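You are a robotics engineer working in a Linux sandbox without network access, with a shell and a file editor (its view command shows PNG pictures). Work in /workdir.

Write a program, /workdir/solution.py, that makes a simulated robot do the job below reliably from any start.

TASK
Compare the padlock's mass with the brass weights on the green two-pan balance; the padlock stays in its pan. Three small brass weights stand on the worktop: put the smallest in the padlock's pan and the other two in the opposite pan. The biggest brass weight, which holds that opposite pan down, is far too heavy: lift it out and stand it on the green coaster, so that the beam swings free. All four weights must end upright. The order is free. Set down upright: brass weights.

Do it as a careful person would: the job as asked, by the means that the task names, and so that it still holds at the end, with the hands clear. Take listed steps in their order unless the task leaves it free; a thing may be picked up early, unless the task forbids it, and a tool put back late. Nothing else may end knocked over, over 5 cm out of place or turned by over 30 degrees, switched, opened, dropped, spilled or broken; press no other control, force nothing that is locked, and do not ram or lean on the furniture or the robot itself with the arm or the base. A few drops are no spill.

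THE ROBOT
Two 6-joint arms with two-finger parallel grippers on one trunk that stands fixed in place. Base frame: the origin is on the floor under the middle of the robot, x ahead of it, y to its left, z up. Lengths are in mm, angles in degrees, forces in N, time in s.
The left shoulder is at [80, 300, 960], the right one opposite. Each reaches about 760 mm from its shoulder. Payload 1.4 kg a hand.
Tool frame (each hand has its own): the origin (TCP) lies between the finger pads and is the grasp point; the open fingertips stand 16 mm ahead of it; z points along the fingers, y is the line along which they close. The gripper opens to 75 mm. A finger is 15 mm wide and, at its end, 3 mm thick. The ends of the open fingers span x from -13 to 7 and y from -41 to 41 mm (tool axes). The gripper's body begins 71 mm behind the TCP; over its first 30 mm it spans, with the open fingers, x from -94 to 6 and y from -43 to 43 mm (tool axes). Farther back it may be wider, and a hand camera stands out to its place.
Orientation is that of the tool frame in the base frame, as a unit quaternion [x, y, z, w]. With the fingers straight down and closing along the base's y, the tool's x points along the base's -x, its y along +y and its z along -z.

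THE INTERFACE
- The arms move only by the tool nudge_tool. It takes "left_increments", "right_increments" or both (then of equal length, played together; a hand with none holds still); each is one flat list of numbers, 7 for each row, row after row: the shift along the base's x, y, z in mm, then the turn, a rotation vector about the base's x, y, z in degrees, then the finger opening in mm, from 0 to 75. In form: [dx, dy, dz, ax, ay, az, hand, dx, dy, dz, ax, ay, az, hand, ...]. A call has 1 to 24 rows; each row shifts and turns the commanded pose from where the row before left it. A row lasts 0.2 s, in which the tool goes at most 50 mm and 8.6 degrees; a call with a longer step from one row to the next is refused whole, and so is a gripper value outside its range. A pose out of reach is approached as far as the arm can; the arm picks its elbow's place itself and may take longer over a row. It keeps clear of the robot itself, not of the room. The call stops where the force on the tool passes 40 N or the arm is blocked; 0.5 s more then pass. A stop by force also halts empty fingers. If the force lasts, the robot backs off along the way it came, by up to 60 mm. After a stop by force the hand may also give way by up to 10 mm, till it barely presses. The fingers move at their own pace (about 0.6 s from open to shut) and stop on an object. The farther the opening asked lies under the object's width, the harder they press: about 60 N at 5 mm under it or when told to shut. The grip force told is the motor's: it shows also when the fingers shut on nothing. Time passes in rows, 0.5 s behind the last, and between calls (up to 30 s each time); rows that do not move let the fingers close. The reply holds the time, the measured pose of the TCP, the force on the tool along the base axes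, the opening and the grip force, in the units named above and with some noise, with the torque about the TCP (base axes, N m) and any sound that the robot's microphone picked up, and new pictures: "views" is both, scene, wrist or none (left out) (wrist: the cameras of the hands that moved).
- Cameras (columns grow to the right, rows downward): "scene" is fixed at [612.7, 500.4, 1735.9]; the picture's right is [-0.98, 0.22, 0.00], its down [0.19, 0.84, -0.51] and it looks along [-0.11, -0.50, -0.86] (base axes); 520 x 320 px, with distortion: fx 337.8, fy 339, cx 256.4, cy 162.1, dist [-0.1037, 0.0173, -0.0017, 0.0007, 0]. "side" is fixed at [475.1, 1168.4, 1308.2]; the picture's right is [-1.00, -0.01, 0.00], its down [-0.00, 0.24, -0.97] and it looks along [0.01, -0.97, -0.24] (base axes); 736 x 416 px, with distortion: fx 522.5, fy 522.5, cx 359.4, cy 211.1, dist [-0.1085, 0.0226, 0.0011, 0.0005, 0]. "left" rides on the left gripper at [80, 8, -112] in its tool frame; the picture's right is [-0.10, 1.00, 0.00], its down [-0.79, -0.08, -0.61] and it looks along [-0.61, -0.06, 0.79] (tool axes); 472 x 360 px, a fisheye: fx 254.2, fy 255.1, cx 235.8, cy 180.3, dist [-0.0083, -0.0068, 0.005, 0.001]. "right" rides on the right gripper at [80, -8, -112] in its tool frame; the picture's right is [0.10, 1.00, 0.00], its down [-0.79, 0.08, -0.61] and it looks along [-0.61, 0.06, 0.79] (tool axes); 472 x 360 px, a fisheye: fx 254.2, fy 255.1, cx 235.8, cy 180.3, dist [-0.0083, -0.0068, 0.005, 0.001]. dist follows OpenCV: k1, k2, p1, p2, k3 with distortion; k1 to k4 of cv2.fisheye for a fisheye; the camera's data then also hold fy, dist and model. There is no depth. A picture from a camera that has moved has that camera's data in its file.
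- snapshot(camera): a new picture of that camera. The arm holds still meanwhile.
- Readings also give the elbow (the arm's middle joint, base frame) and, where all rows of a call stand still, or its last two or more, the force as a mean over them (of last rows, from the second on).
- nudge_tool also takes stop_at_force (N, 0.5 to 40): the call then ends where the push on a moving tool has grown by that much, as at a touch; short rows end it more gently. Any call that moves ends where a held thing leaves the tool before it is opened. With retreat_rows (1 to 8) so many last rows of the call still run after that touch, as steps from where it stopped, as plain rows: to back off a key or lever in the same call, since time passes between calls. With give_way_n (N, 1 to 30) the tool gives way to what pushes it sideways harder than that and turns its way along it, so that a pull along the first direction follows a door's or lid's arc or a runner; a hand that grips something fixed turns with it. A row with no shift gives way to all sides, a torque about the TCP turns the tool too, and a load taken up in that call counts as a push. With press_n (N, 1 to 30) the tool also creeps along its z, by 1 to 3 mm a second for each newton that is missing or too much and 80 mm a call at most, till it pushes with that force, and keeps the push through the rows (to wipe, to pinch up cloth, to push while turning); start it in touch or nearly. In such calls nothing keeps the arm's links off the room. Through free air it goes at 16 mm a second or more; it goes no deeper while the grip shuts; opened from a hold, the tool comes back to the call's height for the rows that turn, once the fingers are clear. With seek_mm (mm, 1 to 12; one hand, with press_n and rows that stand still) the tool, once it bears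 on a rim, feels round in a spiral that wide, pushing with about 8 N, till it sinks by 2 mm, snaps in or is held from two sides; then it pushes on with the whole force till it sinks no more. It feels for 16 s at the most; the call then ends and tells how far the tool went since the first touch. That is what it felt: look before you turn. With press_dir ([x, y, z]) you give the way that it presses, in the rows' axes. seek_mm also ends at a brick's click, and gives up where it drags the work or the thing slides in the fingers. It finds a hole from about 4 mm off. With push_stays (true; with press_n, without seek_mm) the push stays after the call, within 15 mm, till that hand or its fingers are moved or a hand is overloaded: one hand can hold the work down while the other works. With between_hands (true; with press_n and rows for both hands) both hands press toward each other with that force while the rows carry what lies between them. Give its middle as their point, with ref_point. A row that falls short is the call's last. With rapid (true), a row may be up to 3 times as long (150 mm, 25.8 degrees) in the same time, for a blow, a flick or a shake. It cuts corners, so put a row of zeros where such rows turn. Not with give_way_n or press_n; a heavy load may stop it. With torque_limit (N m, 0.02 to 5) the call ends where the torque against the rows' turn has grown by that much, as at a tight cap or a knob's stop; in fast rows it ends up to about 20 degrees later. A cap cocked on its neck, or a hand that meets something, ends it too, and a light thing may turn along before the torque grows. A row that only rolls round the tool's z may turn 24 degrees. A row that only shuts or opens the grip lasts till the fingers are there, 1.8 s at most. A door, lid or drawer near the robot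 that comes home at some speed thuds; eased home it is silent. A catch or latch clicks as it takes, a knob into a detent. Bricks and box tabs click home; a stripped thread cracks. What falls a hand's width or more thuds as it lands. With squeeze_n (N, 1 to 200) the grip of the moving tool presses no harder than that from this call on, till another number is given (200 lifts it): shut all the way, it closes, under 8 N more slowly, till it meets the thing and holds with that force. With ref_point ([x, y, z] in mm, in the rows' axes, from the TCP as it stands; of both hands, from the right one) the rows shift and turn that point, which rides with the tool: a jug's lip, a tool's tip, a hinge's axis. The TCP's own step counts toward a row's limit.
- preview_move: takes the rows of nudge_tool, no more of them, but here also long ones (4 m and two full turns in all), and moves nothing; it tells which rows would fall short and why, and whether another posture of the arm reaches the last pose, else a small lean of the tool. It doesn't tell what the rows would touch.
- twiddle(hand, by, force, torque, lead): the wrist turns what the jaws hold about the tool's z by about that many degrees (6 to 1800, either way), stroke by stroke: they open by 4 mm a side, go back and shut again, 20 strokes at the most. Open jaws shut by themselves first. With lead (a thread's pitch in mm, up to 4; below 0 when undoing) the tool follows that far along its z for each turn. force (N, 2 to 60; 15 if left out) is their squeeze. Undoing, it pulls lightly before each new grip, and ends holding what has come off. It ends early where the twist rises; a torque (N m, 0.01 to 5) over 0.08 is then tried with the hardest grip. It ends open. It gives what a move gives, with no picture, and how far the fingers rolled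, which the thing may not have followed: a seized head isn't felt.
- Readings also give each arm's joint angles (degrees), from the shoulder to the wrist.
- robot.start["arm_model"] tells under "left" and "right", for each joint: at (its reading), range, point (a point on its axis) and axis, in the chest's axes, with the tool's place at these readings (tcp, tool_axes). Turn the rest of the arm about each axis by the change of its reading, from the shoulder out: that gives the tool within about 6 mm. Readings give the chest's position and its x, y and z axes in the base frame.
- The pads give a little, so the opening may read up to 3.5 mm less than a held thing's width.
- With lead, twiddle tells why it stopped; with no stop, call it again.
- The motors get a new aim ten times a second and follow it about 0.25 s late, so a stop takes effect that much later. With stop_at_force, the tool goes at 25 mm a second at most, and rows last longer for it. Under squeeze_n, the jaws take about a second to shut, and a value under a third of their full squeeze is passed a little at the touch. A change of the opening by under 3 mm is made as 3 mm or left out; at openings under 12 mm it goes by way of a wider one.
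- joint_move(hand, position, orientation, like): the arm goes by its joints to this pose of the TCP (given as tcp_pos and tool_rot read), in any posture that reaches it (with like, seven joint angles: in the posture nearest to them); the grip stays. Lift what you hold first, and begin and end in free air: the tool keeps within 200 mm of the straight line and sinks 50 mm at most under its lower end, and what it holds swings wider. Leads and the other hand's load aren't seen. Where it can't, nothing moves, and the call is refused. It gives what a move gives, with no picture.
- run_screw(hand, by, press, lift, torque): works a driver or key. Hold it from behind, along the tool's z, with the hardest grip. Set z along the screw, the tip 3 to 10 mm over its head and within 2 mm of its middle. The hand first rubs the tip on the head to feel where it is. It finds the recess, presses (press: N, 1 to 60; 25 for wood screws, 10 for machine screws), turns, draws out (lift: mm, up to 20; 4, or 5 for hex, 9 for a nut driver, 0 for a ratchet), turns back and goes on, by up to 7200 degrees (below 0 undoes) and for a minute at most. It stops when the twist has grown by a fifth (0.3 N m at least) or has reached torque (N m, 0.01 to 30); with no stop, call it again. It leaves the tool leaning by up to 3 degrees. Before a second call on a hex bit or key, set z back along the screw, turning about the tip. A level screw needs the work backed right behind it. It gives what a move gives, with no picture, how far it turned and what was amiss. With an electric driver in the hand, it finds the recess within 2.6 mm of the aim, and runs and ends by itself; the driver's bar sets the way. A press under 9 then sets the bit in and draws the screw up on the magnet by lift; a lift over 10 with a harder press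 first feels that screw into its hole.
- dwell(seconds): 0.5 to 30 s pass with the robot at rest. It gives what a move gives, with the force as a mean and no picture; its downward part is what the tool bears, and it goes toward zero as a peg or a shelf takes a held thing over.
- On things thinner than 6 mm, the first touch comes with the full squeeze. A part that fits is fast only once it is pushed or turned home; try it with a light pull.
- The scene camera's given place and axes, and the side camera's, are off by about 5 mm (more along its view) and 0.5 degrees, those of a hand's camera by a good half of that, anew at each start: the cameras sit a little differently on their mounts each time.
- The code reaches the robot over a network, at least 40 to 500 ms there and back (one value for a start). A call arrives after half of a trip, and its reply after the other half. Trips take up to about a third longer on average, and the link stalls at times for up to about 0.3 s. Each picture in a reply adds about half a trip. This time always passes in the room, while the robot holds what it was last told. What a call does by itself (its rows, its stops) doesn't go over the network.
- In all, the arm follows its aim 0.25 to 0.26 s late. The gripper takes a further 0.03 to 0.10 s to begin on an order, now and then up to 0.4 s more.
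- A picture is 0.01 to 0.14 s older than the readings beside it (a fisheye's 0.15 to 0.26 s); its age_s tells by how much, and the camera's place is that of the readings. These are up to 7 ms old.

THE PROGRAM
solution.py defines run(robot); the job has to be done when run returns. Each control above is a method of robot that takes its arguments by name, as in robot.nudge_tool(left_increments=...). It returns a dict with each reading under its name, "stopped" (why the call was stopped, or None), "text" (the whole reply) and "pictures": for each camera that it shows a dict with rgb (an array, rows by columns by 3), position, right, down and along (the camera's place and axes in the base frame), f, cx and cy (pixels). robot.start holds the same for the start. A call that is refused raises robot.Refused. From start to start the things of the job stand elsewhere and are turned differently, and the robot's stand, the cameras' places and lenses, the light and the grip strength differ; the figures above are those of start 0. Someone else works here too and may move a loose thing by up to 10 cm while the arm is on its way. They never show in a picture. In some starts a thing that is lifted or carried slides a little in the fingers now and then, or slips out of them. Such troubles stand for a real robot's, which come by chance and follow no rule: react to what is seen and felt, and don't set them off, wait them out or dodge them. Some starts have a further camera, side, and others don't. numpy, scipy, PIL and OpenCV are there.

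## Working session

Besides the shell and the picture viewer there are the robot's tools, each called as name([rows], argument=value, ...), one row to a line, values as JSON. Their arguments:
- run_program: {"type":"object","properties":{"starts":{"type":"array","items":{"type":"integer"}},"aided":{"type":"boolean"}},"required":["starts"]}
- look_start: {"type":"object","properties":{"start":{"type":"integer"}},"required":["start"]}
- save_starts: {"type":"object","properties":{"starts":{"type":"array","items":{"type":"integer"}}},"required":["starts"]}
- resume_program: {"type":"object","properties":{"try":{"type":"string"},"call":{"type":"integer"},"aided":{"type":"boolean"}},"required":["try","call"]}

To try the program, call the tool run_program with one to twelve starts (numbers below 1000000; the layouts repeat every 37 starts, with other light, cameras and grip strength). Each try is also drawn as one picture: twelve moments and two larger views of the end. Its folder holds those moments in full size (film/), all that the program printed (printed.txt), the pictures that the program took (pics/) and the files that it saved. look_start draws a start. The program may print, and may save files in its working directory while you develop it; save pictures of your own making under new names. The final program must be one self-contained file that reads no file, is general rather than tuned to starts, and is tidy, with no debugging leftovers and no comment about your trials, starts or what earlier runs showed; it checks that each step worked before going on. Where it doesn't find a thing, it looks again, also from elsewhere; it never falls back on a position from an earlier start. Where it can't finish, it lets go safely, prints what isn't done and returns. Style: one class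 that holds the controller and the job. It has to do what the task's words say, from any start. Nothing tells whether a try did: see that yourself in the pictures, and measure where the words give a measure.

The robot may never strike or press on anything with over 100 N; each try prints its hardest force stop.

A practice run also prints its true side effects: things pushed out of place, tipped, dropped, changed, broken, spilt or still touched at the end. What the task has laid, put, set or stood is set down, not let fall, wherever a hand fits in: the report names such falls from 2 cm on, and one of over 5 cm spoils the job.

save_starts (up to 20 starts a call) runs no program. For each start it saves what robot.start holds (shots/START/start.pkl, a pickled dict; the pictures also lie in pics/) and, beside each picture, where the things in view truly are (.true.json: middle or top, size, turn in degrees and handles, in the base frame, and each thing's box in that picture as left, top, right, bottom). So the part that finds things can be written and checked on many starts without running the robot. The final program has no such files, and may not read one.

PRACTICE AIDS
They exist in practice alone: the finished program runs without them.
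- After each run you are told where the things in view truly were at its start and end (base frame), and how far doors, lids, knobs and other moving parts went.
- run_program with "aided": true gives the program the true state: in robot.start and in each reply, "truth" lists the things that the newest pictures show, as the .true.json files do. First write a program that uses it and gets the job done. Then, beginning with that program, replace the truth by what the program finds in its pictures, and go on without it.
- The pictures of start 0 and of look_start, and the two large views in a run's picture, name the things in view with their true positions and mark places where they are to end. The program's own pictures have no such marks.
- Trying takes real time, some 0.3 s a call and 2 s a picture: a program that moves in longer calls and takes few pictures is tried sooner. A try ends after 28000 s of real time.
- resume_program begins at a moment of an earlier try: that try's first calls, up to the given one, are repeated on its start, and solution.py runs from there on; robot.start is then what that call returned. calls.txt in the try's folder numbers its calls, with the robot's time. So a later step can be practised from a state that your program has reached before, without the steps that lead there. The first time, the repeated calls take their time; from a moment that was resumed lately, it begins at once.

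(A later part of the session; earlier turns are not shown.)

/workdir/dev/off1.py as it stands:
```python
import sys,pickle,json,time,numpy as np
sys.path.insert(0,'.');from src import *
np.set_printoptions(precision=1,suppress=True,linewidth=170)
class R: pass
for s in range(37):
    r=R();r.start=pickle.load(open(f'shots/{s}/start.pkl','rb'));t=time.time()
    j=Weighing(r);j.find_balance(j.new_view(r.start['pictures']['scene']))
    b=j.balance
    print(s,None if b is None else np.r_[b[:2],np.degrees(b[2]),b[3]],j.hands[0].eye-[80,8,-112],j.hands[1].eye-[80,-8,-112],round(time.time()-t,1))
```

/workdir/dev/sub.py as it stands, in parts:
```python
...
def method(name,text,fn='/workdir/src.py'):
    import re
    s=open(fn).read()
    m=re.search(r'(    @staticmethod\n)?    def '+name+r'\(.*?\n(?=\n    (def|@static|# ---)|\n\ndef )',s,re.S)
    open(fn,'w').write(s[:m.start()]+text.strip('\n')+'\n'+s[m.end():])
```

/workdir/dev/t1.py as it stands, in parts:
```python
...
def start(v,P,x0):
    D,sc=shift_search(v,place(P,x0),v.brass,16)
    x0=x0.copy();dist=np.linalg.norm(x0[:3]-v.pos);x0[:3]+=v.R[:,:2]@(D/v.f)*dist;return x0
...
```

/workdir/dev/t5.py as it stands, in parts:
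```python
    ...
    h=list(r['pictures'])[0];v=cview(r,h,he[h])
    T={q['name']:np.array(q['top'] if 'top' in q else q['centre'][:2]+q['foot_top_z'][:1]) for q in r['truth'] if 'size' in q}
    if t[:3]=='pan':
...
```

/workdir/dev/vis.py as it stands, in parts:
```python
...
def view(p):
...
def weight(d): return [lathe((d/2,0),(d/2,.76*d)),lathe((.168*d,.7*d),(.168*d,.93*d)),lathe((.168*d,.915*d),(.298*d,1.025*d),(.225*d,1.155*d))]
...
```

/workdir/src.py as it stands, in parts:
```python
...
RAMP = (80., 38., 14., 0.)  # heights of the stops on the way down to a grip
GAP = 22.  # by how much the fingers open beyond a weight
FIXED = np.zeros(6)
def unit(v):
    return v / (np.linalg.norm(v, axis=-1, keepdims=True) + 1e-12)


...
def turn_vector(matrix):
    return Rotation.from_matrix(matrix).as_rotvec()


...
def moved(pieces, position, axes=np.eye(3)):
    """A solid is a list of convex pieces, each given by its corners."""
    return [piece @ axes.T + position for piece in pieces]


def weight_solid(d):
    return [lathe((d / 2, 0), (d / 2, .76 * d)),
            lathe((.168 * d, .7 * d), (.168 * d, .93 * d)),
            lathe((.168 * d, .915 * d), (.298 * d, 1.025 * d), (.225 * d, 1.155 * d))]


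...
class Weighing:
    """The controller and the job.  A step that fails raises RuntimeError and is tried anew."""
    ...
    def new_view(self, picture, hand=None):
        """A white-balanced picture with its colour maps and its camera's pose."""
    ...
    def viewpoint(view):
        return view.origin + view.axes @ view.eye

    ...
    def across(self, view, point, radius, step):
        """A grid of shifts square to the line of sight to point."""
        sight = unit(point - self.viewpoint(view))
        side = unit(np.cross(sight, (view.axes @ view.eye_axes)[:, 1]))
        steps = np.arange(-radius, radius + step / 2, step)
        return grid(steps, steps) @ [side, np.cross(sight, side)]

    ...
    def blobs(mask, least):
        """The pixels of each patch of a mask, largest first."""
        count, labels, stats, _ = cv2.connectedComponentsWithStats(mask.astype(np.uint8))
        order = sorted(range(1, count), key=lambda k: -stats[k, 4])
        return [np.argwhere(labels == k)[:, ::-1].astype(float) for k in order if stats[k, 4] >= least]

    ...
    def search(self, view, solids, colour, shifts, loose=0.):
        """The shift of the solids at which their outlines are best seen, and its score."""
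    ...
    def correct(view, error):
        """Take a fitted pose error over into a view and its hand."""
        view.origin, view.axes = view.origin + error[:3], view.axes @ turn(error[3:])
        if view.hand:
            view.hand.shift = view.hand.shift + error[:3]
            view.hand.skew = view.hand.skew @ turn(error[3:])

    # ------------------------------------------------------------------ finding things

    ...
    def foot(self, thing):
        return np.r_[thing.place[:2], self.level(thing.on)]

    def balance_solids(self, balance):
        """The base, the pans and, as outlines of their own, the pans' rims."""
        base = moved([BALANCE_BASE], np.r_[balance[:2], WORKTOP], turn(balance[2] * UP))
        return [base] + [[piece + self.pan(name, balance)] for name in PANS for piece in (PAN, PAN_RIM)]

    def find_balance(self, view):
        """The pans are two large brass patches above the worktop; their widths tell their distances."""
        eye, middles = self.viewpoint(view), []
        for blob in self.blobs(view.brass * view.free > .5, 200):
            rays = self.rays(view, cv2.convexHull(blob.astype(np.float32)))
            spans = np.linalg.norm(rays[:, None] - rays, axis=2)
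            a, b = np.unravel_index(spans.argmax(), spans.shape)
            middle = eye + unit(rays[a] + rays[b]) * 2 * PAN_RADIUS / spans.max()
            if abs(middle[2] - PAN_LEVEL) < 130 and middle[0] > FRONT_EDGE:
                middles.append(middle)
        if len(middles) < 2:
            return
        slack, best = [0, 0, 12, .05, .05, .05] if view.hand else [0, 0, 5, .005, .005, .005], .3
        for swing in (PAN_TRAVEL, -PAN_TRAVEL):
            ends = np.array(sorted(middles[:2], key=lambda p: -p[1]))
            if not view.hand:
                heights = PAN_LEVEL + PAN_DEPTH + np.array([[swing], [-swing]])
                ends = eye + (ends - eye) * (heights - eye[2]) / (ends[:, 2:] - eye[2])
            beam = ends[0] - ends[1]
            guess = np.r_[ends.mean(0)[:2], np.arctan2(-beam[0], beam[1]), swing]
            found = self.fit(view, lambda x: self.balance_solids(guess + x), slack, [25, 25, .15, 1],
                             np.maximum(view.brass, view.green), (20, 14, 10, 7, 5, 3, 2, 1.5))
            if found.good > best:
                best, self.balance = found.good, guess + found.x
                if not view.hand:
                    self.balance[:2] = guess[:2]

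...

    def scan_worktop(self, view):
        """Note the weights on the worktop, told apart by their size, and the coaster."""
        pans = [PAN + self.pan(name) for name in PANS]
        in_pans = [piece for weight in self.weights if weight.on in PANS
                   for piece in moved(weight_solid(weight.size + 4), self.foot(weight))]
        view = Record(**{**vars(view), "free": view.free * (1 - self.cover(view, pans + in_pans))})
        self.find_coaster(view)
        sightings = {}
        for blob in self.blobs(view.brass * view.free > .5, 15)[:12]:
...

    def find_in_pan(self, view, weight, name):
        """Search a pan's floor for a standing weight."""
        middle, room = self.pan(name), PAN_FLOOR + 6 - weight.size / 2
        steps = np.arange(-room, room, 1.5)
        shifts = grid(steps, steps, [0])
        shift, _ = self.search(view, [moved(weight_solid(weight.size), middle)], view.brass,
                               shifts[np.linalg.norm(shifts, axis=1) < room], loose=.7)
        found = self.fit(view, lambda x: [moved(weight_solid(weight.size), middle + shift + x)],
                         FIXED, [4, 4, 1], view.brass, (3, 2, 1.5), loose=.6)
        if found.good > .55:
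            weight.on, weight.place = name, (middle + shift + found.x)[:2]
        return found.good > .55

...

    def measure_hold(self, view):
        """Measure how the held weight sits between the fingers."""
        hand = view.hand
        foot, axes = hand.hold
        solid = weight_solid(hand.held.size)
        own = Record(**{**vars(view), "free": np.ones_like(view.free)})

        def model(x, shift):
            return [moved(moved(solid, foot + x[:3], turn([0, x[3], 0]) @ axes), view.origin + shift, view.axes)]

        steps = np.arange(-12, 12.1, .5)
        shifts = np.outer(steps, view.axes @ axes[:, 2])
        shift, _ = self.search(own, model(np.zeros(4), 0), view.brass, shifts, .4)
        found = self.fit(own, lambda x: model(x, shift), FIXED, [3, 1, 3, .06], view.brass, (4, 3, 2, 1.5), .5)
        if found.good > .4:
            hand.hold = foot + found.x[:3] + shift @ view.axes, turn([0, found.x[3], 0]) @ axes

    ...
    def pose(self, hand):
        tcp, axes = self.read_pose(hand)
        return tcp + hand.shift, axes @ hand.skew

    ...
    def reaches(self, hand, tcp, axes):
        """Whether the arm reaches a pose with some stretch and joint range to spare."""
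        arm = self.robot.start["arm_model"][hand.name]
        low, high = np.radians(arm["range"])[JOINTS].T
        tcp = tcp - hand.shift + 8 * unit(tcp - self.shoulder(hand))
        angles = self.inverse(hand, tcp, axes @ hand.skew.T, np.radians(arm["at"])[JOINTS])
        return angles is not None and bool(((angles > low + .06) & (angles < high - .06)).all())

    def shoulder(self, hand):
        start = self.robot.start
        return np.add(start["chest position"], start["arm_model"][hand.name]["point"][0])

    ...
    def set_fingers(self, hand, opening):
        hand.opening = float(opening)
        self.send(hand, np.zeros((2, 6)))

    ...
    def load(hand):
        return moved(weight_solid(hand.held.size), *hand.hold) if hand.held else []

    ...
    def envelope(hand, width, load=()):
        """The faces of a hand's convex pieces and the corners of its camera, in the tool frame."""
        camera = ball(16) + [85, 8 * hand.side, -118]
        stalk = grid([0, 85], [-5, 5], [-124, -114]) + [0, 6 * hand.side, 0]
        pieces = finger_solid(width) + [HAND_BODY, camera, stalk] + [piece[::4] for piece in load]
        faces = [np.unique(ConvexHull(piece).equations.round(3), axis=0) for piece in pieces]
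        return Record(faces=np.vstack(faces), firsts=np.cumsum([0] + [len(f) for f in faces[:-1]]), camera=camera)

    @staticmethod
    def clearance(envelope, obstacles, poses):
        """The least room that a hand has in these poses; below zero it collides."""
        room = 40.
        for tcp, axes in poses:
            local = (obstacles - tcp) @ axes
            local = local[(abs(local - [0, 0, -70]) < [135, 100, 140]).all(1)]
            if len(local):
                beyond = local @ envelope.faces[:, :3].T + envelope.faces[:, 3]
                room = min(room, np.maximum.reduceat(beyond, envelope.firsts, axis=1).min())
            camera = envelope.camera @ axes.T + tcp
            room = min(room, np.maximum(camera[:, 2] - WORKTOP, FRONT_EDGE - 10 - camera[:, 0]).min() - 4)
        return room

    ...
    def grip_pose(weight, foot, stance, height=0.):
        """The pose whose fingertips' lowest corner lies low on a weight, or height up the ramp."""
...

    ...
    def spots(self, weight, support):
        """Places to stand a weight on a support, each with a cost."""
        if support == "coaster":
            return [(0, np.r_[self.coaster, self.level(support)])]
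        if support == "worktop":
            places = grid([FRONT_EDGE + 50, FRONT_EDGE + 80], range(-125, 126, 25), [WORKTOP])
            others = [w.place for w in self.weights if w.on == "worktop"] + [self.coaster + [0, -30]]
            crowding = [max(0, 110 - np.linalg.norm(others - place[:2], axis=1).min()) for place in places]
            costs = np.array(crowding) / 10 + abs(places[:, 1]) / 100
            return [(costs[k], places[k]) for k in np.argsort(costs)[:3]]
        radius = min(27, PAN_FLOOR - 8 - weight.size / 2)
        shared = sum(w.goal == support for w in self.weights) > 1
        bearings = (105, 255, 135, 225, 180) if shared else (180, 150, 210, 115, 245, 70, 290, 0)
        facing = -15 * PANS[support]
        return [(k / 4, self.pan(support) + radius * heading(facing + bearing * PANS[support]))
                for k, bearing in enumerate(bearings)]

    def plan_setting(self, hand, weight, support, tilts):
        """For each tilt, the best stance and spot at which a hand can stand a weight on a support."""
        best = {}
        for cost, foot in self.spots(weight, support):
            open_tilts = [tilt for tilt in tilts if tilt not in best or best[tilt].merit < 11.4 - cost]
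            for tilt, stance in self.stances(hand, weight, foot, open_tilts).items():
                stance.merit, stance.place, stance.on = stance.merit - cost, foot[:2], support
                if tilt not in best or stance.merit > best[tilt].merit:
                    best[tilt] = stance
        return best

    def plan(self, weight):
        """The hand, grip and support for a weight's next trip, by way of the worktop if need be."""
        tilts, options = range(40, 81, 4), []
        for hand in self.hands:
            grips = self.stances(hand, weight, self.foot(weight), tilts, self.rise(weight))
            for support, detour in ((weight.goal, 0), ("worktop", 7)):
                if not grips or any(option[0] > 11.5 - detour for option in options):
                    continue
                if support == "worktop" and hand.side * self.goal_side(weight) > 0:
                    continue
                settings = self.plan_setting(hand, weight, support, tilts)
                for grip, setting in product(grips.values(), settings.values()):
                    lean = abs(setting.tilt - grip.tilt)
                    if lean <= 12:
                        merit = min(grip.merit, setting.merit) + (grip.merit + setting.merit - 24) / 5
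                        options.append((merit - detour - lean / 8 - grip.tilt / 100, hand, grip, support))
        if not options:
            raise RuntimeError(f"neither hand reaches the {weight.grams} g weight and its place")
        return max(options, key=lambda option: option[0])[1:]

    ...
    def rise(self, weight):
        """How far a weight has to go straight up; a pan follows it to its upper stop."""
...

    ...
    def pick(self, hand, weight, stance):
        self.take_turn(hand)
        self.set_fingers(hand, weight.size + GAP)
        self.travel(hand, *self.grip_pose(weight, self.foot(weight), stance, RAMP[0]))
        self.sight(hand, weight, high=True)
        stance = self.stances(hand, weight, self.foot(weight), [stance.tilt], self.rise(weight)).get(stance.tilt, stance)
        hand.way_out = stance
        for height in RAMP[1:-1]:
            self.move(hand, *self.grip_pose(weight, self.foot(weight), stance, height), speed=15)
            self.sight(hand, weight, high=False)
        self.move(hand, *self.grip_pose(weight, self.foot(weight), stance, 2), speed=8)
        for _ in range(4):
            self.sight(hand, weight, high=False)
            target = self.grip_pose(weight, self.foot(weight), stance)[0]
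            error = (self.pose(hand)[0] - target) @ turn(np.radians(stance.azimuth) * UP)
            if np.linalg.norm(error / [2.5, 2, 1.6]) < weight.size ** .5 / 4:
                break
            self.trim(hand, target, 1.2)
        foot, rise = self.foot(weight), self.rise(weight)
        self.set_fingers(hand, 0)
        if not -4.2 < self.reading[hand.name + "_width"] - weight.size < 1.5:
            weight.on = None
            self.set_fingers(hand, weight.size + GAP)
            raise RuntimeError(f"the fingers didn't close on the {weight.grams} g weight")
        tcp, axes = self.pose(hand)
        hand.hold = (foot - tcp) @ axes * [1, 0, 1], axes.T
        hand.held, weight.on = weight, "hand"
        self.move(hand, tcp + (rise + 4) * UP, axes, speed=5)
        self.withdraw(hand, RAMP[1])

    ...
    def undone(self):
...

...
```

```bash
cd /workdir; kill -- -$(cat /tmp/bash_jobs.1000/5bd29b69cbfc/pid); sleep 1; python - <<'E'
import sys,pickle,numpy as np,cv2
sys.path.insert(0,'.');from src import *
np.set_printoptions(precision=0,suppress=True,linewidth=170)
class R: pass
def dbg(j,view):
    eye=j.viewpoint(view)
    for blob in j.blobs(view.brass * view.free > .5, 200):
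        rays = j.rays(view, cv2.convexHull(blob.astype(np.float32)))
        spans = np.linalg.norm(rays[:, None] - rays, axis=2)
        a, b = np.unravel_index(spans.argmax(), spans.shape)
        print('  ',len(blob),eye + unit(rays[a] + rays[b]) * 2 * PAN_RADIUS / spans.max())
for s in (19,31):
    r=R();r.start=pickle.load(open(f'shots/{s}/start.pkl','rb'));j=Weighing(r);print(s);dbg(j,j.new_view(r.start['pictures']['scene']))
for s in (3,8):
    L=pickle.load(open(f'runs/005_start{s}/log.pkl','rb'));r=R();r.start=L[0][1];j=Weighing(r)
    j.reading=[l[1] for l in L if l[0]=='bal'][0];print(s);dbg(j,j.new_view(j.reading['pictures']['left'],j.hands[0]))
E
timeout 300 python -m cProfile -s cumtime dev/off4.py 24 | head -24 | cut -c1-200
```

```text
19
   2999 [ 616.  251. 1335.]
   205 [ -788. -1111.   258.]
31
   1906 [ 625.  176. 1151.]
3
   1487 [ 716.   82. 1048.]
   1306 [ 731. -145. 1016.]
8
   1317 [ 712.   36. 1006.]
   1068 [ 732. -194.  985.]
24 |500r t72 m10>c t72 m11 |20l t52 m12>l t52 m8 |100r t56 m12>r t56 m11 |50r t52 m2>r t60 m-3 20s
         9126842 function calls (9112089 primitive calls) in 20.729 seconds

   Ordered by: cumulative time

   ncalls  tottime  percall  cumtime  percall filename:lineno(function)
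    378/1    0.003    0.000   20.738   20.738 {built-in method builtins.exec}
        1    0.001    0.001   20.738   20.738 off4.py:1(<module>)
       70    0.099    0.001   20.150    0.288 src.py:667(stances)
       13    0.002    0.000   18.192    1.399 src.py:711(plan_setting)
        4    0.001    0.000   13.752    3.438 src.py:722(plan)
    10608    4.936    0.000   10.617    0.001 src.py:646(clearance)
     2411    0.089    0.000    6.622    0.003 src.py:539(reaches)
     2411    0.293    0.000    6.473    0.003 src.py:523(inverse)
        4    0.000    0.000    6.404    1.601 src.py:874(choose_setting)
      728    0.002    0.000    4.217    0.006 {built-in method builtins.all}
     2430    0.006    0.000    4.216    0.002 src.py:690(<genexpr>)
    62286    4.129    0.000    4.129    0.000 {method 'reduceat' of 'numpy.ufunc' objects}
    19171    1.344    0.000    3.470    0.000 src.py:508(forward)
    19171    0.521    0.000    2.011    0.000 src.py:38(turn_vector)
   306396    1.520    0.000    1.520    0.000 {method 'reduce' of 'numpy.ufunc' objects}
    37803    0.306    0.000    1.519    0.000 src.py:660(grip_pose)
   229126    0.130    0.000    1.484    0.000 src.py:34(turn)
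   229126    1.297    0.000    1.297    0.000 {Rodrigues}
```

```bash
cd /workdir; python - <<'E'
import sys;sys.path.insert(0,'dev');from sub import *
sub('''            if not view.hand:
                heights = PAN_LEVEL + PAN_DEPTH + np.array([[swing], [-swing]])
''','''            if view.hand:
                ends = eye + (ends - eye) * 2 * PAN_ARM / np.linalg.norm(ends[0] - ends[1])
            else:
                heights = PAN_LEVEL + PAN_DEPTH + np.array([[swing], [-swing]])
''',
'GAP = 22.  # by how much the fingers open beyond a weight','GRIP_GAP, RELEASE_GAP = 22., 14.  # by how much the fingers open beyond a weight',
'''        self.set_fingers(hand, weight.size + GAP)
        self.travel''','''        self.set_fingers(hand, weight.size + GRIP_GAP)
        self.travel''',
'''            self.set_fingers(hand, weight.size + GAP)
            raise''','''            self.set_fingers(hand, weight.size + GRIP_GAP)
            raise''',
'self.set_fingers(hand, weight.size + GAP)','self.set_fingers(hand, weight.size + RELEASE_GAP)',
'''        shared = sum(w.goal == support for w in self.weights) > 1
        bearings = (105, 255, 135, 225, 180) if shared else (180, 150, 210, 115, 245, 70, 290, 0)
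''','''        leave_room = sum(w.goal == support for w in self.undone()) > 1
        bearings = (75, 285, 100, 260) if leave_room else (180, 215, 145, 250, 110, 290, 70)
''',
'self.stances(hand, weight, foot, open_tilts)','self.stances(hand, weight, foot, open_tilts, RELEASE_GAP)',
'grips = self.stances(hand, weight, self.foot(weight), tilts, self.rise(weight))','grips = self.plan_grip(hand, weight, tilts)',
'self.stances(hand, weight, self.foot(weight), [stance.tilt], self.rise(weight))','self.plan_grip(hand, weight, [stance.tilt])',
'''    def plan_setting(''','''    def plan_grip(self, hand, weight, tilts):
        return self.stances(hand, weight, self.foot(weight), tilts, GRIP_GAP, self.rise(weight))

    def plan_setting(''',
'best[tilt].merit < 11.4 - cost','best[tilt].merit < 9 - cost',
'any(option[0] > 11.5 - detour for option in options)','any(option[0] > 10 - detour for option in options)',
'''    def clearance(envelope, obstacles, poses):
        """The least room that a hand has in these poses; below zero it collides."""
        room = 40.
        for tcp, axes in poses:
''','''    def clearance(envelope, obstacles, poses, too_little=-np.inf):
        """The least room that a hand has in these poses; below zero it collides."""
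        room = 40.
        for tcp, axes in poses:
            if room < too_little:
                break
''')
method('stances','''
    def stances(self, hand, weight, foot, tilts, gap, rise=0.):
        """For each tilt, the best way to hold a weight at foot, with its merit: mainly the room."""
        obstacles, best = self.obstacles(weight), {}
        empty = self.envelope(hand, weight.size + gap)
        radial = np.degrees(np.arctan2(*(foot - self.shoulder(hand))[1::-1]))
        for tilt in tilts:
            tcp, axes = self.grip_pose(weight, foot, Record(tilt=tilt, azimuth=radial, slope=0))
            if not self.reaches(hand, tcp + rise * UP, axes):
                continue
            body = moved(weight_solid(weight.size)[:1], (foot + 6 * UP - tcp) @ axes, axes.T)
            loaded, to_beat = self.envelope(hand, weight.size, body), -10
            for aside, slope in product((0, -12, 12, -25, 25, -40, 40), (.5, 1.2)):
                stance = Record(tilt=tilt, azimuth=radial + aside, slope=slope)
                cost = abs(aside) / 15 + slope / 2
                if 12 - cost <= to_beat:
                    continue
                ramp = [self.grip_pose(weight, foot, stance, height) for height in (0, 10, 22, 38, 58, 80)]
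                room = self.clearance(empty, obstacles, ramp, to_beat + cost)
                if room - cost <= to_beat:
                    continue
                stance.merit = min(room, 12, self.clearance(loaded, obstacles, ramp[1:4])) - cost
                extremes = [ramp[-1][0], ramp[0][0] + rise * UP, ramp[3][0] + rise * UP]
                if stance.merit > to_beat and all(self.reaches(hand, point, ramp[0][1]) for point in extremes):
                    best[tilt], to_beat = stance, stance.merit
        return best
''')
E
python dev/off2.py 3 8 24| grep -v ' w[23] ' | cut -c1-210 | sed 's/True//g';  (timeout 500 python -u dev/off4.py $(seq 0 18) > /tmp/a &  timeout 500 python -u dev/off4.py $(seq 19 36) >/tmp/b; wait); cat /tmp/a /tmp/b
```

```text
0 |500r t76 m10>c t76 m11 |20l t52 m12>l t52 m10 |100r t52 m10>r t60 m9 |50r t52 m12>r t52 m10 5s
1 |500r t76 m10>c t80 m11 |20l t52 m12>l t52 m10 |100r t48 m12>r t60 m9 |50r t52 m12>r t52 m10 5s
2 |500r t68 m10>w t68 m10 |500l t40 m12>c t40 m12 |20l t52 m12>l t52 m10 |100r t64 m12>r t64 m9 |50r t52 m11>r t52 m10 6s
3 |500r t68 m10>c t68 m11 |20l t52 m11>l t52 m10 |100r t64 m12>r t64 m9 |50r t52 m12>r t52 m10 6s
4 |500r t72 m10>c t72 m11 |20l t52 m12>l t52 m10 |100r t48 m12>r t60 m9 |50r t52 m12>r t52 m10 5s
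5 |500r t72 m10>c t72 m11 |20l t52 m12>l t52 m10 |100r t48 m12>r t60 m9 |50r t52 m12>r t52 m10 5s
6 |500r t68 m10>c t68 m11 |20l t52 m12>l t52 m10 |100r t64 m12>r t64 m9 |50r t52 m12>r t52 m10 6s
7 |500r t72 m10>c t72 m11 |20l t52 m12>l t52 m10 |100r t64 m12>r t64 m9 |50r t52 m11>r t52 m10 6s
8 |500r t64 m11>c t64 m11 |20l t56 m12>l t56 m9 |100r t56 m12>r t56 m9 |50r t56 m12>r t56 m11 6s
9 |500r t68 m10>c t68 m12 |20l t52 m11>l t52 m10 |100r t48 m12>r t60 m9 |50r t52 m12>r t52 m10 5s
10 |500r t72 m11>c t72 m10 |20l t56 m11>l t56 m9 |100r t56 m11>r t56 m9 |50r t48 m12>r t56 m11 6s
11 |500r t64 m11>w t64 m12 |500l t40 m12>c t40 m12 |20l t56 m10>l t56 m9 |100r t48 m12>r t56 m9 |50r t56 m12>r t56 m11 6s
12 |500r t68 m10>w t68 m11 |500l t40 m12>c t40 m12 |20l t52 m12>l t52 m10 |100r t64 m12>r t64 m9 |50r t52 m12>r t52 m10 6s
13 |500r t68 m10>w t68 m10 |500l t40 m12>c t40 m12 |20l t52 m12>l t52 m10 |100r t64 m12>r t64 m9 |50r t52 m12>r t52 m10 6s
14 |500r t76 m10>c t80 m10 |20l t52 m12>l t52 m10 |100r t48 m12>r t60 m9 |50r t52 m12>r t52 m10 5s
15 |500r t68 m10>w t68 m10 |500l t40 m12>c t40 m12 |20l t52 m12>l t52 m10 |100r t64 m12>r t64 m9 |50r t48 m12>r t52 m10 6s
16 |500r t64 m11>c t64 m12 |20l t56 m12>l t56 m9 |100r t56 m12>r t56 m9 |50r t56 m11>r t56 m11 6s
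17 |500r t64 m11>w t64 m11 |500l t40 m12>c t40 m12 |20l t56 m12>l t56 m9 |100r t56 m12>r t56 m9 |50r t56 m12>r t56 m11 7s
18 |500r t68 m10>w t68 m8 |500l t40 m12>c t40 m12 |20l t52 m12>l t52 m10 |100r t64 m11>r t64 m9 |50r t52 m12>r t52 m10 6s
19 |500r t68 m10>w t68 m12 |500l t40 m12>c t40 m12 |20l t52 m12>l t52 m10 |100r t64 m12>r t64 m9 |50r t52 m12>r t52 m10 5s
20 |500r t68 m10>w t68 m9 |500l t40 m12>c t40 m12 |20l t52 m12>l t52 m10 |100r t48 m12>r t60 m9 |50r t52 m11>r t52 m10 5s
21 |500r t68 m10>w t68 m12 |500l t40 m12>c t40 m12 |20l t52 m12>l t52 m10 |100r t48 m12>r t60 m9 |50r t52 m12>r t52 m10 5s
22 |500r t76 m10>c t80 m10 |20l t48 m10>l t52 m10 |100r t48 m12>r t60 m9 |50r t48 m12>r t52 m10 5s
23 |500r t68 m10>w t68 m10 |500l t48 m12>c t48 m12 |20l t52 m12>l t52 m10 |100r t48 m11>r t60 m9 |50r t52 m10>r t52 m10 5s
24 |500r t72 m10>c t72 m11 |20l t52 m12>l t52 m10 |100r t64 m12>r t64 m9 |50r t52 m2>r t52 m10 5s
25 |500r t68 m10>c t68 m11 |20l t52 m12>l t52 m10 |100r t64 m12>r t64 m9 |50r t52 m12>r t52 m10 6s
26 |500r t68 m10>c t68 m11 |20l t52 m12>l t52 m10 |100r t64 m12>r t64 m9 |50r t52 m12>r t52 m10 6s
27 |500r t64 m11>c t64 m11 |20l t56 m12>l t56 m9 |100r t48 m12>r t56 m9 |50r t56 m12>r t56 m11 5s
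28 |500r t64 m11>w t64 m10 |500l t40 m12>c t40 m12 |20l t48 m11>l t56 m9 |100r t56 m12>r t56 m9 |50r t48 m10>r t56 m11 6s
29 |500r t72 m11>c t72 m10 |20l t56 m11>l t56 m9 |100r t56 m12>r t56 m9 |50r t56 m12>r t56 m11 6s
30 |500r t76 m10>c t80 m10 |20l t52 m10>l t52 m10 |100r t48 m12>r t60 m9 |50r t52 m12>r t52 m10 5s
31 |500r t76 m10>c t76 m9 |20l t48 m12>l t56 m9 |100r t56 m12>r t56 m9 |50r t56 m12>r t56 m11 6s
32 |500r t64 m11>w t64 m11 |500l t40 m12>c t40 m12 |20l t56 m12>l t56 m9 |100r t56 m12>r t56 m9 |50r t56 m12>r t56 m11 6s
33 |500r t68 m10>w t68 m11 |500l t44 m12>c t44 m12 |20l t52 m12>l t52 m10 |100r t48 m12>r t60 m9 |50r t52 m12>r t52 m10 6s
34 |500r t68 m10>w t68 m11 |500l t44 m12>c t44 m12 |20l t52 m12>l t52 m10 |100r t60 m11>r t60 m9 |50r t52 m12>r t52 m10 6s
35 |500r t68 m10>w t68 m10 |500l t40 m12>c t40 m12 |20l t52 m12>l t52 m10 |100r t48 m12>r t60 m9 |50r t52 m12>r t52 m10 5s
36 |500r t64 m11>c t64 m12 |20l t48 m6>l t56 m9 |100r t48 m12>r t56 m9 |50r t56 m12>r t56 m11 6sTraceback (most recent call last):
  File "/workdir/dev/off2.py", line 20, in <module>
    o=f'{s} {h.name[0]} {t} {v.registered} {max(g)}/{len(g)} sh{h.shift} sk{np.degrees(turn_vector(h.skew))} sw{j.balance[3]:.1f}'
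                                                                                                                ~~~~~~~~~^^^
TypeError: 'NoneType' object is not subscriptable
```

```bash
cd /workdir; python - <<'E'
import sys,pickle,numpy as np,cv2
sys.path.insert(0,'.');from src import *
np.set_printoptions(precision=2,suppress=True,linewidth=170)
class R: pass
of=Weighing.fit
def fit(s,*a,**k):
    r=of(s,*a,**k)
    if len(r.x)==4:print('   ',r.error[2].round(1),np.degrees(r.error[3:]),r.x,round(r.good,2))
    return r
Weighing.fit=fit
for s in (3,8,24,17):
  for n in(0,1):
    L=pickle.load(open(f'runs/005_start{s}/log.pkl','rb'));r=R();r.start=L[0][1];j=Weighing(r);h=j.hands[n]
    j.reading=[l[1] for l in L if l[0]=='bal'][n];j.find_balance(j.new_view(j.reading['pictures'][h.name],h));print(s,j.balance)
E
```

```text
    -34.5 [-3.74  0.23 -0.89] [-66.15 -25.98   0.06   0.69] 0.1
    7.5 [ 0.66  3.39 -0.59] [-21.09  -9.14   0.23   0.19] 0.23
3 None
    8.6 [-0.28 -0.9   0.8 ] [31.64 14.63  0.11 -0.16] 0.63
    67.3 [ 4.57 12.92 -3.33] [-13.58 -13.19   0.25   1.86] 0.27
3 [686.95   2.35   0.01  15.84]
    10.8 [-2.92 -1.18  4.29] [27.17 -7.77 -0.06  0.3 ] 0.57
    9.2 [ 3.24  1.38 -3.45] [ 29.77 -42.06   0.11   0.29] 0.23
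8 [695.6  -45.78   0.03  16.3 ]
    10.9 [ 1.46 -1.57 -1.58] [23.78  2.09  0.1  -0.12] 0.69
    25.6 [  9.06  -0.48 -10.39] [ 32.32 -27.84   0.36   1.36] 0.24
8 [686.76 -47.85   0.03  15.88]
    -1.5 [ 1.07  2.42 -1.67] [ 13.77 -10.51  -0.05   0.3 ] 0.59
    0.7 [ 6.89  4.52 -8.74] [ 18.92 -41.55   0.12   0.67] 0.23
24 [681.01 -11.92  -0.04  16.3 ]
    2.5 [ 0.83  1.21 -0.75] [22.99  8.77  0.09  0.17] 0.61
    23.2 [ 5.77 -2.51 -7.39] [71.88  2.4   0.29  1.32] 0.25
24 [685.05   5.14   0.01  16.17]
    -10.0 [-2.73 -3.69  5.18] [ 57.03 -22.04  -0.06  -0.2 ] 0.25
    -14.0 [ 4.09  3.4  -4.15] [ 19.26 -26.95   0.13   0.64] 0.22
17 None
    2.3 [ 0.84  1.05 -0.37] [23.59  4.06  0.1  -0.18] 0.68
    25.4 [  8.46   0.95 -10.39] [ 55.   -33.84   0.42   1.64] 0.3
17 [683.93 -44.99   0.02  15.82]
```

```bash
cd /workdir; python - <<'E'
import sys;sys.path.insert(0,'dev');from sub import *
sub('''            found = self.fit(view, lambda x: self.balance_solids(guess + x), slack, [25, 25, .15, 1],
                             np.maximum(view.brass, view.green), (20, 14, 10, 7, 5, 3, 2, 1.5))
''','''            shift, _ = self.search(view, self.balance_solids(guess), colour, self.across(view, ends[0], 45, 3))
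            found = self.fit(view, lambda x: [moved(solid, shift) for solid in self.balance_solids(guess + x)],
                             slack, [25, 25, .15, 1], colour, (16, 14, 12, 10, 7, 5, 3, 2, 1.5))
''','''        for swing in (PAN_TRAVEL, -PAN_TRAVEL):
            ends''','''        colour = np.maximum(view.brass, view.green)
        for swing in (PAN_TRAVEL, -PAN_TRAVEL):
            ends''','''                if not view.hand:
                    self.balance[:2] = guess[:2]
''','''                self.balance[:2] = self.balance[:2] + shift[:2] if view.hand else guess[:2]
''','''[0, 0, 5, .005, .005, .005], .3
''','''[0, 0, 5, .005, .005, .005], .36
''')
E
python dev/off1.py | awk '{print $1,$2,$3,$4,$5}' | tr '\n' '|'; python dev/off2.py 3 8 24 17| grep -v ' w[23] ' | cut -c1-190 | sed 's/True//g'
```

```text
0 [682.6 5. -0.1 15.5]|1 [675.5 -10.6 -0.9 15.6]|2 [678.1 5.5 0.1 15.2]|3 [689.8 -24.4 -0. 14.6]|4 [683.2 -11.8 -0.5 14.2]|5 [676.5 5.8 -0.1 15.3]|6 [687.7 3. 0.3 15.3]|7 [676.1 10.7 -0.1 15.3]|8 [688. -57.4 0.1 15.3]|9 [676. 11.4 0.1 15.1]|10 [683.7 -61.7 0.2 14.9]|11 [675.2 -40.7 -0.2 16.7]|12 [673.8 2.5 -0.1 14.7]|13 [684.5 -3.6 -0.2 15.|14 [679.4 -8.3 -0.4 14.4]|15 [680.4 6.9 0.8 15.2]|16 [674.3 -42.8 -0.3 15.3]|17 [681.8 -45.9 -0.6 15.6]|18 [676.4 5.7 0.9 15.5]|19 None [-1.4 0.3 0.|20 [672.4 6.9 0.1 15.4]|21 [685.7 -11.6 0.4 15.1]|22 [686.4 12.6 0.7 15.3]|23 [687.4 12.9 -0.6 16.3]|24 [683.5 2.3 -0.1 15.4]|25 [693.8 -6.9 -0. 14.9]|26 [682.5 -24.1 -0.1 14.4]|27 [680.5 -43. 0.1 15.5]|28 [679.6 -55.5 -0.2 14.8]|29 [682. -45.5 -0.2 15.3]|30 [673.6 5.6 -0.2 15.|31 None [-2.7 -2.4 0.6]|32 [678.4 -48. -0.4 15.3]|33 None [-4.8 -2.4 2.5]|34 None [ 6.5 0.4|35 [671.3 -3.7 -0.1 14.9]|36 [685.3 -73.6 -0. 14.7]|3 l bal  0.57/8 sh[-0.2 -0.2 -10.3] sk[-0.7 4.7 -0.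 ] sw16.0 20:[-2.3 -4. ] 100:[-1.3 -3.2] 50:[-2.4 -2.7] c[-7.8 -0.1] p[14. -2.]350 1.2s
3 r top  0.61/1 sh[3.9 -8.5 7.3] sk[-0.6 -1.  0.8] sw16.0 20:[-2.1 -2.3] 100:[-0.8 -2.5] 50:[-2. -1.9] c[-4.8 1.4] 0.2s
3 r bal  0.63/6 sh[0.7 -8.2 8.5] sk[-0.4 -0.9 0.8] sw15.9 500:[1.2 0.2] 20:[-2.1 -2.3] 100:[-0.8 -2.5] 50:[-2.5 -1.3] c[-5.5 1.4] p[14. -2.]350 0.3s
3 l pan1  0.56/6 sh[2.5 -1. -12.3] sk[-0.1 4.9 0.1] sw16.0 0.3s
3 l pan2  0.41/1 sh[3.7 -0.2 -16.5] sk[0.1 4.4 0.3] sw16.0 0.1s
3 l pan3  0.39/1 sh[5.7  3.4 -17.6] sk[-0.  4.4 0.3] sw16.0 0.1s
3 l w1  0.5/1 sh[7.5  3.8 -17.6] sk[-1.  4.4 -0. ] sw16.0 500:[1.2 0.2] 20:[-4.2 -1.2] 100:[-2.9 0.2] 50:[-4.3 -0.9] c[-5.5 1.4] T[0.92] dz3.8 [0.5 -5.3] 0.1s
3 r pan1  0.52/6 sh[1.1 -6.3 7.3] sk[-0.8 -0.8 0.5] sw15.7 T[0.82] dz0.8 [2.7 0.7] 0.3s
3 r pan2  0.5/1 sh[1.6 -7.8 5.5] sk[-0.6 -0.7 0.6] sw15.7 T[0.82] dz0.4 [1.2 0.6] 0.1s
3 r pan3  0.41/1 sh[2. -12.1  4.9] sk[-1.1 -0.3 0.7] sw15.7 T[0.6] dz1.9 [0.6 -4.6] 0.1s
3 r w1  0.48/1 sh[0.2 -7.3 5. ] sk[-0.6 -0.7 0.6] sw15.7 500:[0.6 -4.6] 20:[-3.3 -1.2] 100:[-1.1 -2.5] 50:[-2.3 -1.9] c[-5. 2.] T[0.97] dz0.9 [-1.2 -1.2] 0.1s
8 l bal  0.57/8 sh[0.3 0.3 11. ] sk[-2.3 -1.2 4.8] sw16.0 20:[-5. -1.5] 100:[-1.5 -4.5] 50:[-1.9 -1.8] p[14. -2.]340 1.2s
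8 r top  0.65/1 sh[7.8 1.9 8.7] sk[2.2 -2.1 -1.5] sw16.0 20:[-3.9 -0.1] 100:[-1.5 -2.2] 50:[-1.4 -1.4] c[-4.8 2.5] 0.2s
8 r bal  0.68/6 sh[4.9 1.8 10.8] sk[2. -1.6 -1.2] sw15.9 500:[0.8 0. ] 20:[-4.  0.5] 100:[-1.5 -2.2] 50:[-1.4 -1.4] c[-4.9 2.7] p[14. -2.]340 0.3s
8 l pan1  0.61/6 sh[4.2 1.1 8.1] sk[-2.3 -1.1 5.2] sw16.0 0.3s
8 l pan2  0.48/1 sh[5.5 1.2 6.4] sk[-1.8 -1.  5.2] sw16.0 0.1s
8 l pan3  0.48/1 sh[6.3 -0.5 5.7] sk[-1.8 -1.1 5.3] sw16.0 0.1s
8 l w1  0.42/1 sh[7.6 2.4 7.3] sk[-1.3 -0.9 4.9] sw16.0 500:[0.8 0. ] 20:[-3.3 1.1] 100:[-0.5 -4.8] 50:[-1.1 -1. ] c[-7.1 2.3] T[1.0] dz2.1 [-0.5 -0.4] 0.1s
8 r pan1  0.58/6 sh[5.6 2.4 9.5] sk[1.6 -1.3 -1.2] sw15.8 T[0.78] dz0.2 [0.8 0.1] 0.3s
8 r pan2  0.52/1 sh[4.7 4.4 8.3] sk[1.1 -1.4 -1.3] sw15.8 T[0.81] dz0.0 [0.7 -0.6] 0.1s
8 r pan3  0.36/1 sh[3.9 1.4 7.7] sk[1.2 -1.3 -1.1] sw15.8 T[0.66] dz0.7 [-0.1 -3.6] 0.1s
8 r w1  0.58/1 sh[6.8 2. 8. ] sk[1.8 -1.3 -1.3] sw15.8 500:[-0.1 -3.6] 20:[-4.2 -1.2] 100:[-0.5 -4.8] 50:[-1.6 -2. ] c[-3.8 4.7] T[1.0] dz1.3 [0.3 -1.4] 0.1s
24 l bal  0.6/8 sh[-0.1 -0. -1.5] sk[0.7 2.4 -2. ] sw16.0 100:[-6.3 3. ] p[14. -4.]350 1.3s
24 r top  0.61/1 sh[-9.8 -6.3 3. ] sk[2.4 0.7 1.1] sw16.0 20:[0.4 5.2] 100:[-6.5 3.5] 50:[-7. -1.5] c[6.1 9. ] 0.2s
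24 r bal  0.61/6 sh[-9.3 -6.9 2.2] sk[2.6 1.2 0.8] sw16.0 500:[-3.4 -0.8] 20:[0.5 6.9] 100:[-6.5 3.5] 50:[-7.7 -1.2] c[6.1 10.4] p[14. -4.]350 0.3s
24 l pan1  0.59/6 sh[2.4 -2.8 -4.1] sk[1.3 2.5 -1.9] sw16.0 0.3s
24 l pan2  0.44/1 sh[3.1 0.2 -7.8] sk[1.8 2.5 -2.2] sw16.0 0.1s
24 l pan3  0.4/1 sh[3.5 -4.1 -7.2] sk[1.9 2.4 -2.1] sw16.0 0.1s
24 l w1  0.5/1 sh[2.3 0.4 -4.5] sk[1.9 2.7 -1.9] sw16.0 500:[-3.4 -0.8] 20:[1.8 5.6] 100:[-5.4 1.4] 50:[-7.7 -1.2] c[5.2 6.7] T[0.95] dz2.2 [4.7 4.3] 0.1s
24 r pan1  0.51/6 sh[-7.5 -8.5 -0.8] sk[2.6 1.4 0.6] sw16.0 T[0.68] dz0.2 [-3.1 -0.9] 0.3s
24 r pan2  0.47/1 sh[-6.4 -10.1 -2.9] sk[2.4 1.5 0.5] sw16.0 T[0.61] dz0.2 [-4.1 -1. ] 0.1s
24 r pan3  0.37/1 sh[-5.2 -14.2 -4.1] sk[2.1 1.4 0.4] sw16.0 T[0.57] dz1.3 [-2.7 -5.9] 0.1s
24 r w1  0.48/1 sh[-8.8 -10.7 -1.2] sk[2.2 1.4 0.6] sw16.0 500:[-2.7 -5.9] 20:[2.9 3.5] 100:[-5.4 1.4] 50:[-8.5 -3.2] c[5.2 6.7] T[0.83] dz1.9 [-5.6 -2.5] 0.1s
17 l bal  0.61/8 sh[-0.4 -1.7 -4.2] sk[-2.4 2.6 2.8] sw16.0 20:[-1.9 -12.1] 100:[10.2 -7. ] 50:[0. -6.3] c[-22.2 -3.8] p[14. 0.]350 1.1s
17 r top  0.67/1 sh[20.5 -10.3  4.3] sk[-0.1 0.6 -2.9] sw16.0 20:[-1.7 -10.8] 100:[10.6 -8.1] 50:[0.6 -6.6] c[-20.5 -3.5] 0.2s
17 r bal  0.68/6 sh[18.4 -9.2 2.5] sk[-1. 1. -2.] sw15.7 500:[6.5 1.5] 20:[-1.7 -10.8] 100:[10.6 -8.1] 50:[0.4 -6.4] c[-20.2 -3.4] p[14. 0.]350 0.3s
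17 l pan1  0.65/6 sh[6.6 2.2 -7.4] sk[-2.4 2.9 3.2] sw16.0 0.3s
17 l pan2  0.47/1 sh[8.6  4.7 -10.4] sk[-2.2 2.8 3.4] sw16.0 0.1s
17 l pan3  0.46/1 sh[10.2  6.6 -11.7] sk[-2.2 2.9 3.5] sw16.0 0.1s
17 l w1  0.55/1 sh[19.6 0.9 -6.2] sk[-1.2 2.9 2.5] sw16.0 500:[6.5 1.5] 20:[0.4 -12.8] 100:[11.5 -10.4] 50:[1.7 -7.4] c[-20.2 -3.4] T[1.0] dz0.5 [0.9 -13.3] 0.1s
17 r pan1  0.56/6 sh[20.4 -3.9 0.7] sk[-1.8 1.2 -1.7] sw15.7 T[0.82] dz0.3 [6.4 1.3] 0.3s
17 r pan2  0.51/1 sh[19.7 -2.2 -1.8] sk[-1.8 1.2 -1.6] sw15.7 T[0.67] dz0.4 [4.6 -0.2] 0.1s
17 r pan3  0.44/1 sh[23.1 -3.1 -4. ] sk[-2.9 1.7 -1.1] sw15.7 T[0.55] dz1.7 [6.8 -0.4] 0.1s
17 r w1  0.54/1 sh[17.2 -7.4 -0.3] sk[-1.3 1.5 -2.1] sw15.7 500:[6.8 -0.4] 20:[-1.1 -11. ] 100:[11.2 -8.7] 50:[0.7 -7.2] c[-20.3 -4. ] T[0.99] dz1.1 [2.2 -6.4] 0.1s
```

```bash
cd /workdir; df -h . | tail -1; cat > dev/hook.py <<'E'


# ---- dev hook
import pickle, copy, sys, time, traceback
def run(robot):
    np.set_printoptions(precision=1, suppress=True, linewidth=200)
    out = open('log.txt', 'w'); looks = []; depth = [0]; goods = []
    def log(*a): out.write(' ' * depth[0] + ' '.join(str(x) for x in a).replace('  ', ' ').replace('[ ', '[') + '\n'); out.flush()
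    def tr(s):
        T = {}
        for q in s.reading.get('truth', []) or []:
            if 'size' in q and 'weight' in q['name']: T[q['name'].split()[0]] = (*q['centre'][:2], q['foot_top_z'][0], q['tilt'])
        return ' '.join(f"{k}:{','.join(str(int(x)) for x in v)}" for k, v in T.items())
    def wrap(name, after=None, before=None):
        f = getattr(Weighing, name)
        def g(s, *a, **k):
            if before: log(name, before(s, *a, **k)); depth[0] += 1
            n = len(goods)
            try: r = f(s, *a, **k)
            except Exception as e:
                if before: log('!!', name, repr(e))
                raise
            finally:
                if before: depth[0] -= 1
            if after: log(name, after(s, r, goods[n:], *a, **k))
            return r
        setattr(Weighing, name, g)
    f0 = Weighing.fit
    def fit(s, *a, **k):
        r = f0(s, *a, **k); goods.append(round(float(r.good), 2)); return r
    Weighing.fit = fit
    s0 = Weighing.send; N = [0]
    def send(s, hand, steps, **o):
        N[0] += 1
        try: s0(s, hand, steps, **o)
        finally:
            r = s.reading
            if o.get('views'): looks.append((N[0], hand.name, r, copy.deepcopy({k: v for k, v in vars(s).items() if k not in ('robot', 'reading')})))
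            else: log(f"#{N[0]} {r['t']:.0f}s", sys._getframe(1).f_code.co_name, hand.name[0], len(steps), s.pose(hand)[0], 'w', r[hand.name + '_width'], 'f', np.array(r[hand.name + '_force']).round(), r['stopped'] or '', r['text'].partition('sound')[2][:60])
    Weighing.send = send
    st = lambda x: x and f"t{x.tilt:.0f} az{x.azimuth:.0f} sl{x.slope} m{x.merit:.1f}"
    W = lambda s: ' '.join(f"{w.grams}:{w.on}{w.place if w.on else ''}" for w in s.weights)
    wrap('look', lambda s, r, g, h, **k: f"#{N[0]} {h.name[0]} {r.registered} {max(g or [0])}/{len(g)} sh{h.shift} sk{np.degrees(turn_vector(h.skew))} sw{s.balance[3] if s.balance is not None else 0:.1f} T {tr(s)}")
    wrap('scan_worktop', lambda s, r, g, v: f"{g} {W(s)} c{s.coaster}")
    wrap('track', lambda s, r, g, v, w: f"{r} {g} {w.grams} {w.place} shz{v.hand.shift[2]:.1f}")
    wrap('find_in_pan', lambda s, r, g, v, w, n: f"{r} {g} {w.grams} {w.place}")
    wrap('measure_hold', lambda s, r, g, v: f"{g} {v.hand.hold[0]} up{np.degrees(np.arctan2(-v.hand.hold[1][0,2],-v.hand.hold[1][2,2])):.1f}")
    wrap('plan', lambda s, r, g, w: f"{w.grams} {r[0].name} {st(r[1])} {r[2]} bal{s.balance}")
    wrap('choose_setting', lambda s, r, g, *a: f"{st(r)} {r.place}")
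    wrap('pick', None, lambda s, h, w, x: f"{h.name} {w.grams}")
    wrap('put', None, lambda s, h, x: f"{h.name} {x}")
    wrap('lower', None, lambda s, h, t, *a: f"{t}")
    wrap('survey', None, lambda s: '')
    wrap('trim', None, lambda s, h, t, *a: f"{t}")
    wrap('move', None, lambda s, h, t, *a, **k: f"{t}")
    try: Weighing(robot).run()
    except Exception: log(traceback.format_exc()); raise
    finally: pickle.dump((robot.start, looks), open('log.pkl', 'wb'))
E
cat > dev/build.sh <<'E'
cd /workdir; cat src.py dev/hook.py > solution.py; python -m py_compile solution.py
E
sh dev/build.sh; wc -l src.py
```

```text
/dev/vda        252G  1.7G   80G   3% /
979 src.py
```

run_program(starts=[2], aided=true)

```text
start 2: the program ran to its end; ended at 395 s after 189 calls; force stops 0; side effects: none; picture: runs/007_start2/film.png
truly, at the start (base frame, mm): 20 g brass weight middle [554.0, 89.0, 909.0], turned -133.0 degrees; left balance pan top [680.0, 99.0, 1012.0], turned -90.0 degrees; 100 g brass weight middle [547.0, -104.0, 915.0], turned -134.0 degrees; right balance pan top [680.0, -99.0, 980.0], turned -90.0 degrees; 50 g brass weight middle [596.0, -126.0, 912.0], turned -115.0 degrees; 500 g brass weight middle [700.0, -99.0, 1006.0], turned 0.0 degrees; green coaster middle [545.0, 285.0, 902.0], turned -69.0 degrees; dishwasher start button middle [508.0, -212.0, 783.0], slid to -0.0 (shut 0.0, open 2.0); dishwasher power button middle [508.0, 126.0, 783.0], slid to -0.0 (shut 0.0, open 2.0); dishwasher program dial middle [499.0, 67.0, 789.0], turned to 0.0 degrees (shut 0.0, open 240.0); black patterned coffee saucer middle [713.0, 310.0, 908.0], turned 0.0 degrees; black patterned coffee cup middle [720.0, 313.0, 931.0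], turned 19.0 degrees; right balance pan middle [680.0, -99.0, 982.0], turned to -9.0 degrees (shut -12.0, open 12.0); left balance pan middle [680.0, 99.0, 1013.0], turned to -9.0 degrees (shut -12.0, open 12.0); padlock middle [695.0, 96.0, 1019.0], turned 0.0 degrees; two-pan balance middle [680.0, 0.0, 967.0], turned -90.0 degrees
truly, at the end (base frame, mm): 20 g brass weight middle [554.0, 89.0, 909.0], turned -133.0 degrees; left balance pan top [680.0, 99.0, 1012.0], turned -90.0 degrees; 100 g brass weight middle [547.0, -104.0, 915.0], turned -134.0 degrees; right balance pan top [680.0, -99.0, 980.0], turned -90.0 degrees; 50 g brass weight middle [596.0, -126.0, 912.0], turned -115.0 degrees; 500 g brass weight middle [700.0, -99.0, 1006.0], turned 0.0 degrees; green coaster middle [545.0, 285.0, 902.0], turned -69.0 degrees; dishwasher start button middle [508.0, -212.0, 783.0], slid to -0.0 (shut 0.0, open 2.0); black patterned coffee cup middle [720.0, 313.0, 931.0], turned 19.0 degrees; black patterned coffee saucer middle [713.0, 310.0, 908.0], turned 0.0 degrees; dishwasher power button middle [508.0, 126.0, 783.0], slid to -0.0 (shut 0.0, open 2.0); left balance pan middle [680.0, 99.0, 1013.0], turned to -9.0 degrees (shut -12.0, open 12.0); dishwasher program dial middle [499.0, 67.0, 789.0], turned to 0.0 degrees (shut 0.0, open 240.0); right balance pan middle [680.0, -99.0, 982.0], turned to -9.0 degrees (shut -12.0, open 12.0); padlock middle [695.0, 96.0, 1019.0], turned 0.0 degrees; water glass middle [730.0, 590.0, 963.0], turned 25.0 degrees
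truly, parts that move: dishwasher start button slides from 0 (shut) to 2 (open) mm: -0 at the start, -0 to -0 on the way, -0 at the end; dishwasher power button slides from 0 (shut) to 2 (open) mm: -0 at the start, -0 to -0 on the way, -0 at the end; dishwasher program dial turns from 0 (shut) to 240 (open) degrees: 0 at the start, 0 to 0 on the way, 0 at the end; right balance pan turns from -12 (shut) to 12 (open) degrees: -9 at the start, -9 to -9 on the way, -9 at the end; left balance pan turns from -12 (shut) to 12 (open) degrees: -9 at the start, -9 to -9 on the way, -9 at the end; balance beam turns from -9 (shut) to 9 (open) degrees: 9 at the start, 9 to 9 on the way, 9 at the end; coffee machine button slides from 0 (shut) to 3 (open) mm: -0 at the start, -0 to -0 on the way, -0 at the end
the 500 g weight is not where it was
the 500 g weight is not where it was
the 500 g weight is not where it was
the 500 g weight is not where it was
the 500 g weight is not where it was
the 500 g weight is not where it was
the 500 g weight is not where it was
the 500 g weight is not where it was
the 500 g weight is not where it was
the 500 g weight is not where it was
Not done: the 500 g weight is not in its place (the 500 g weight is not where it was).
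Not done: the 20 g weight is not in its place (the 500 g weight is not where it was).
Not done: the 100 g weight is not in its place (the 500 g weight is not where it was).
Not done: the 50 g weight is not in its place (the 500 g weight is not where it was).
```

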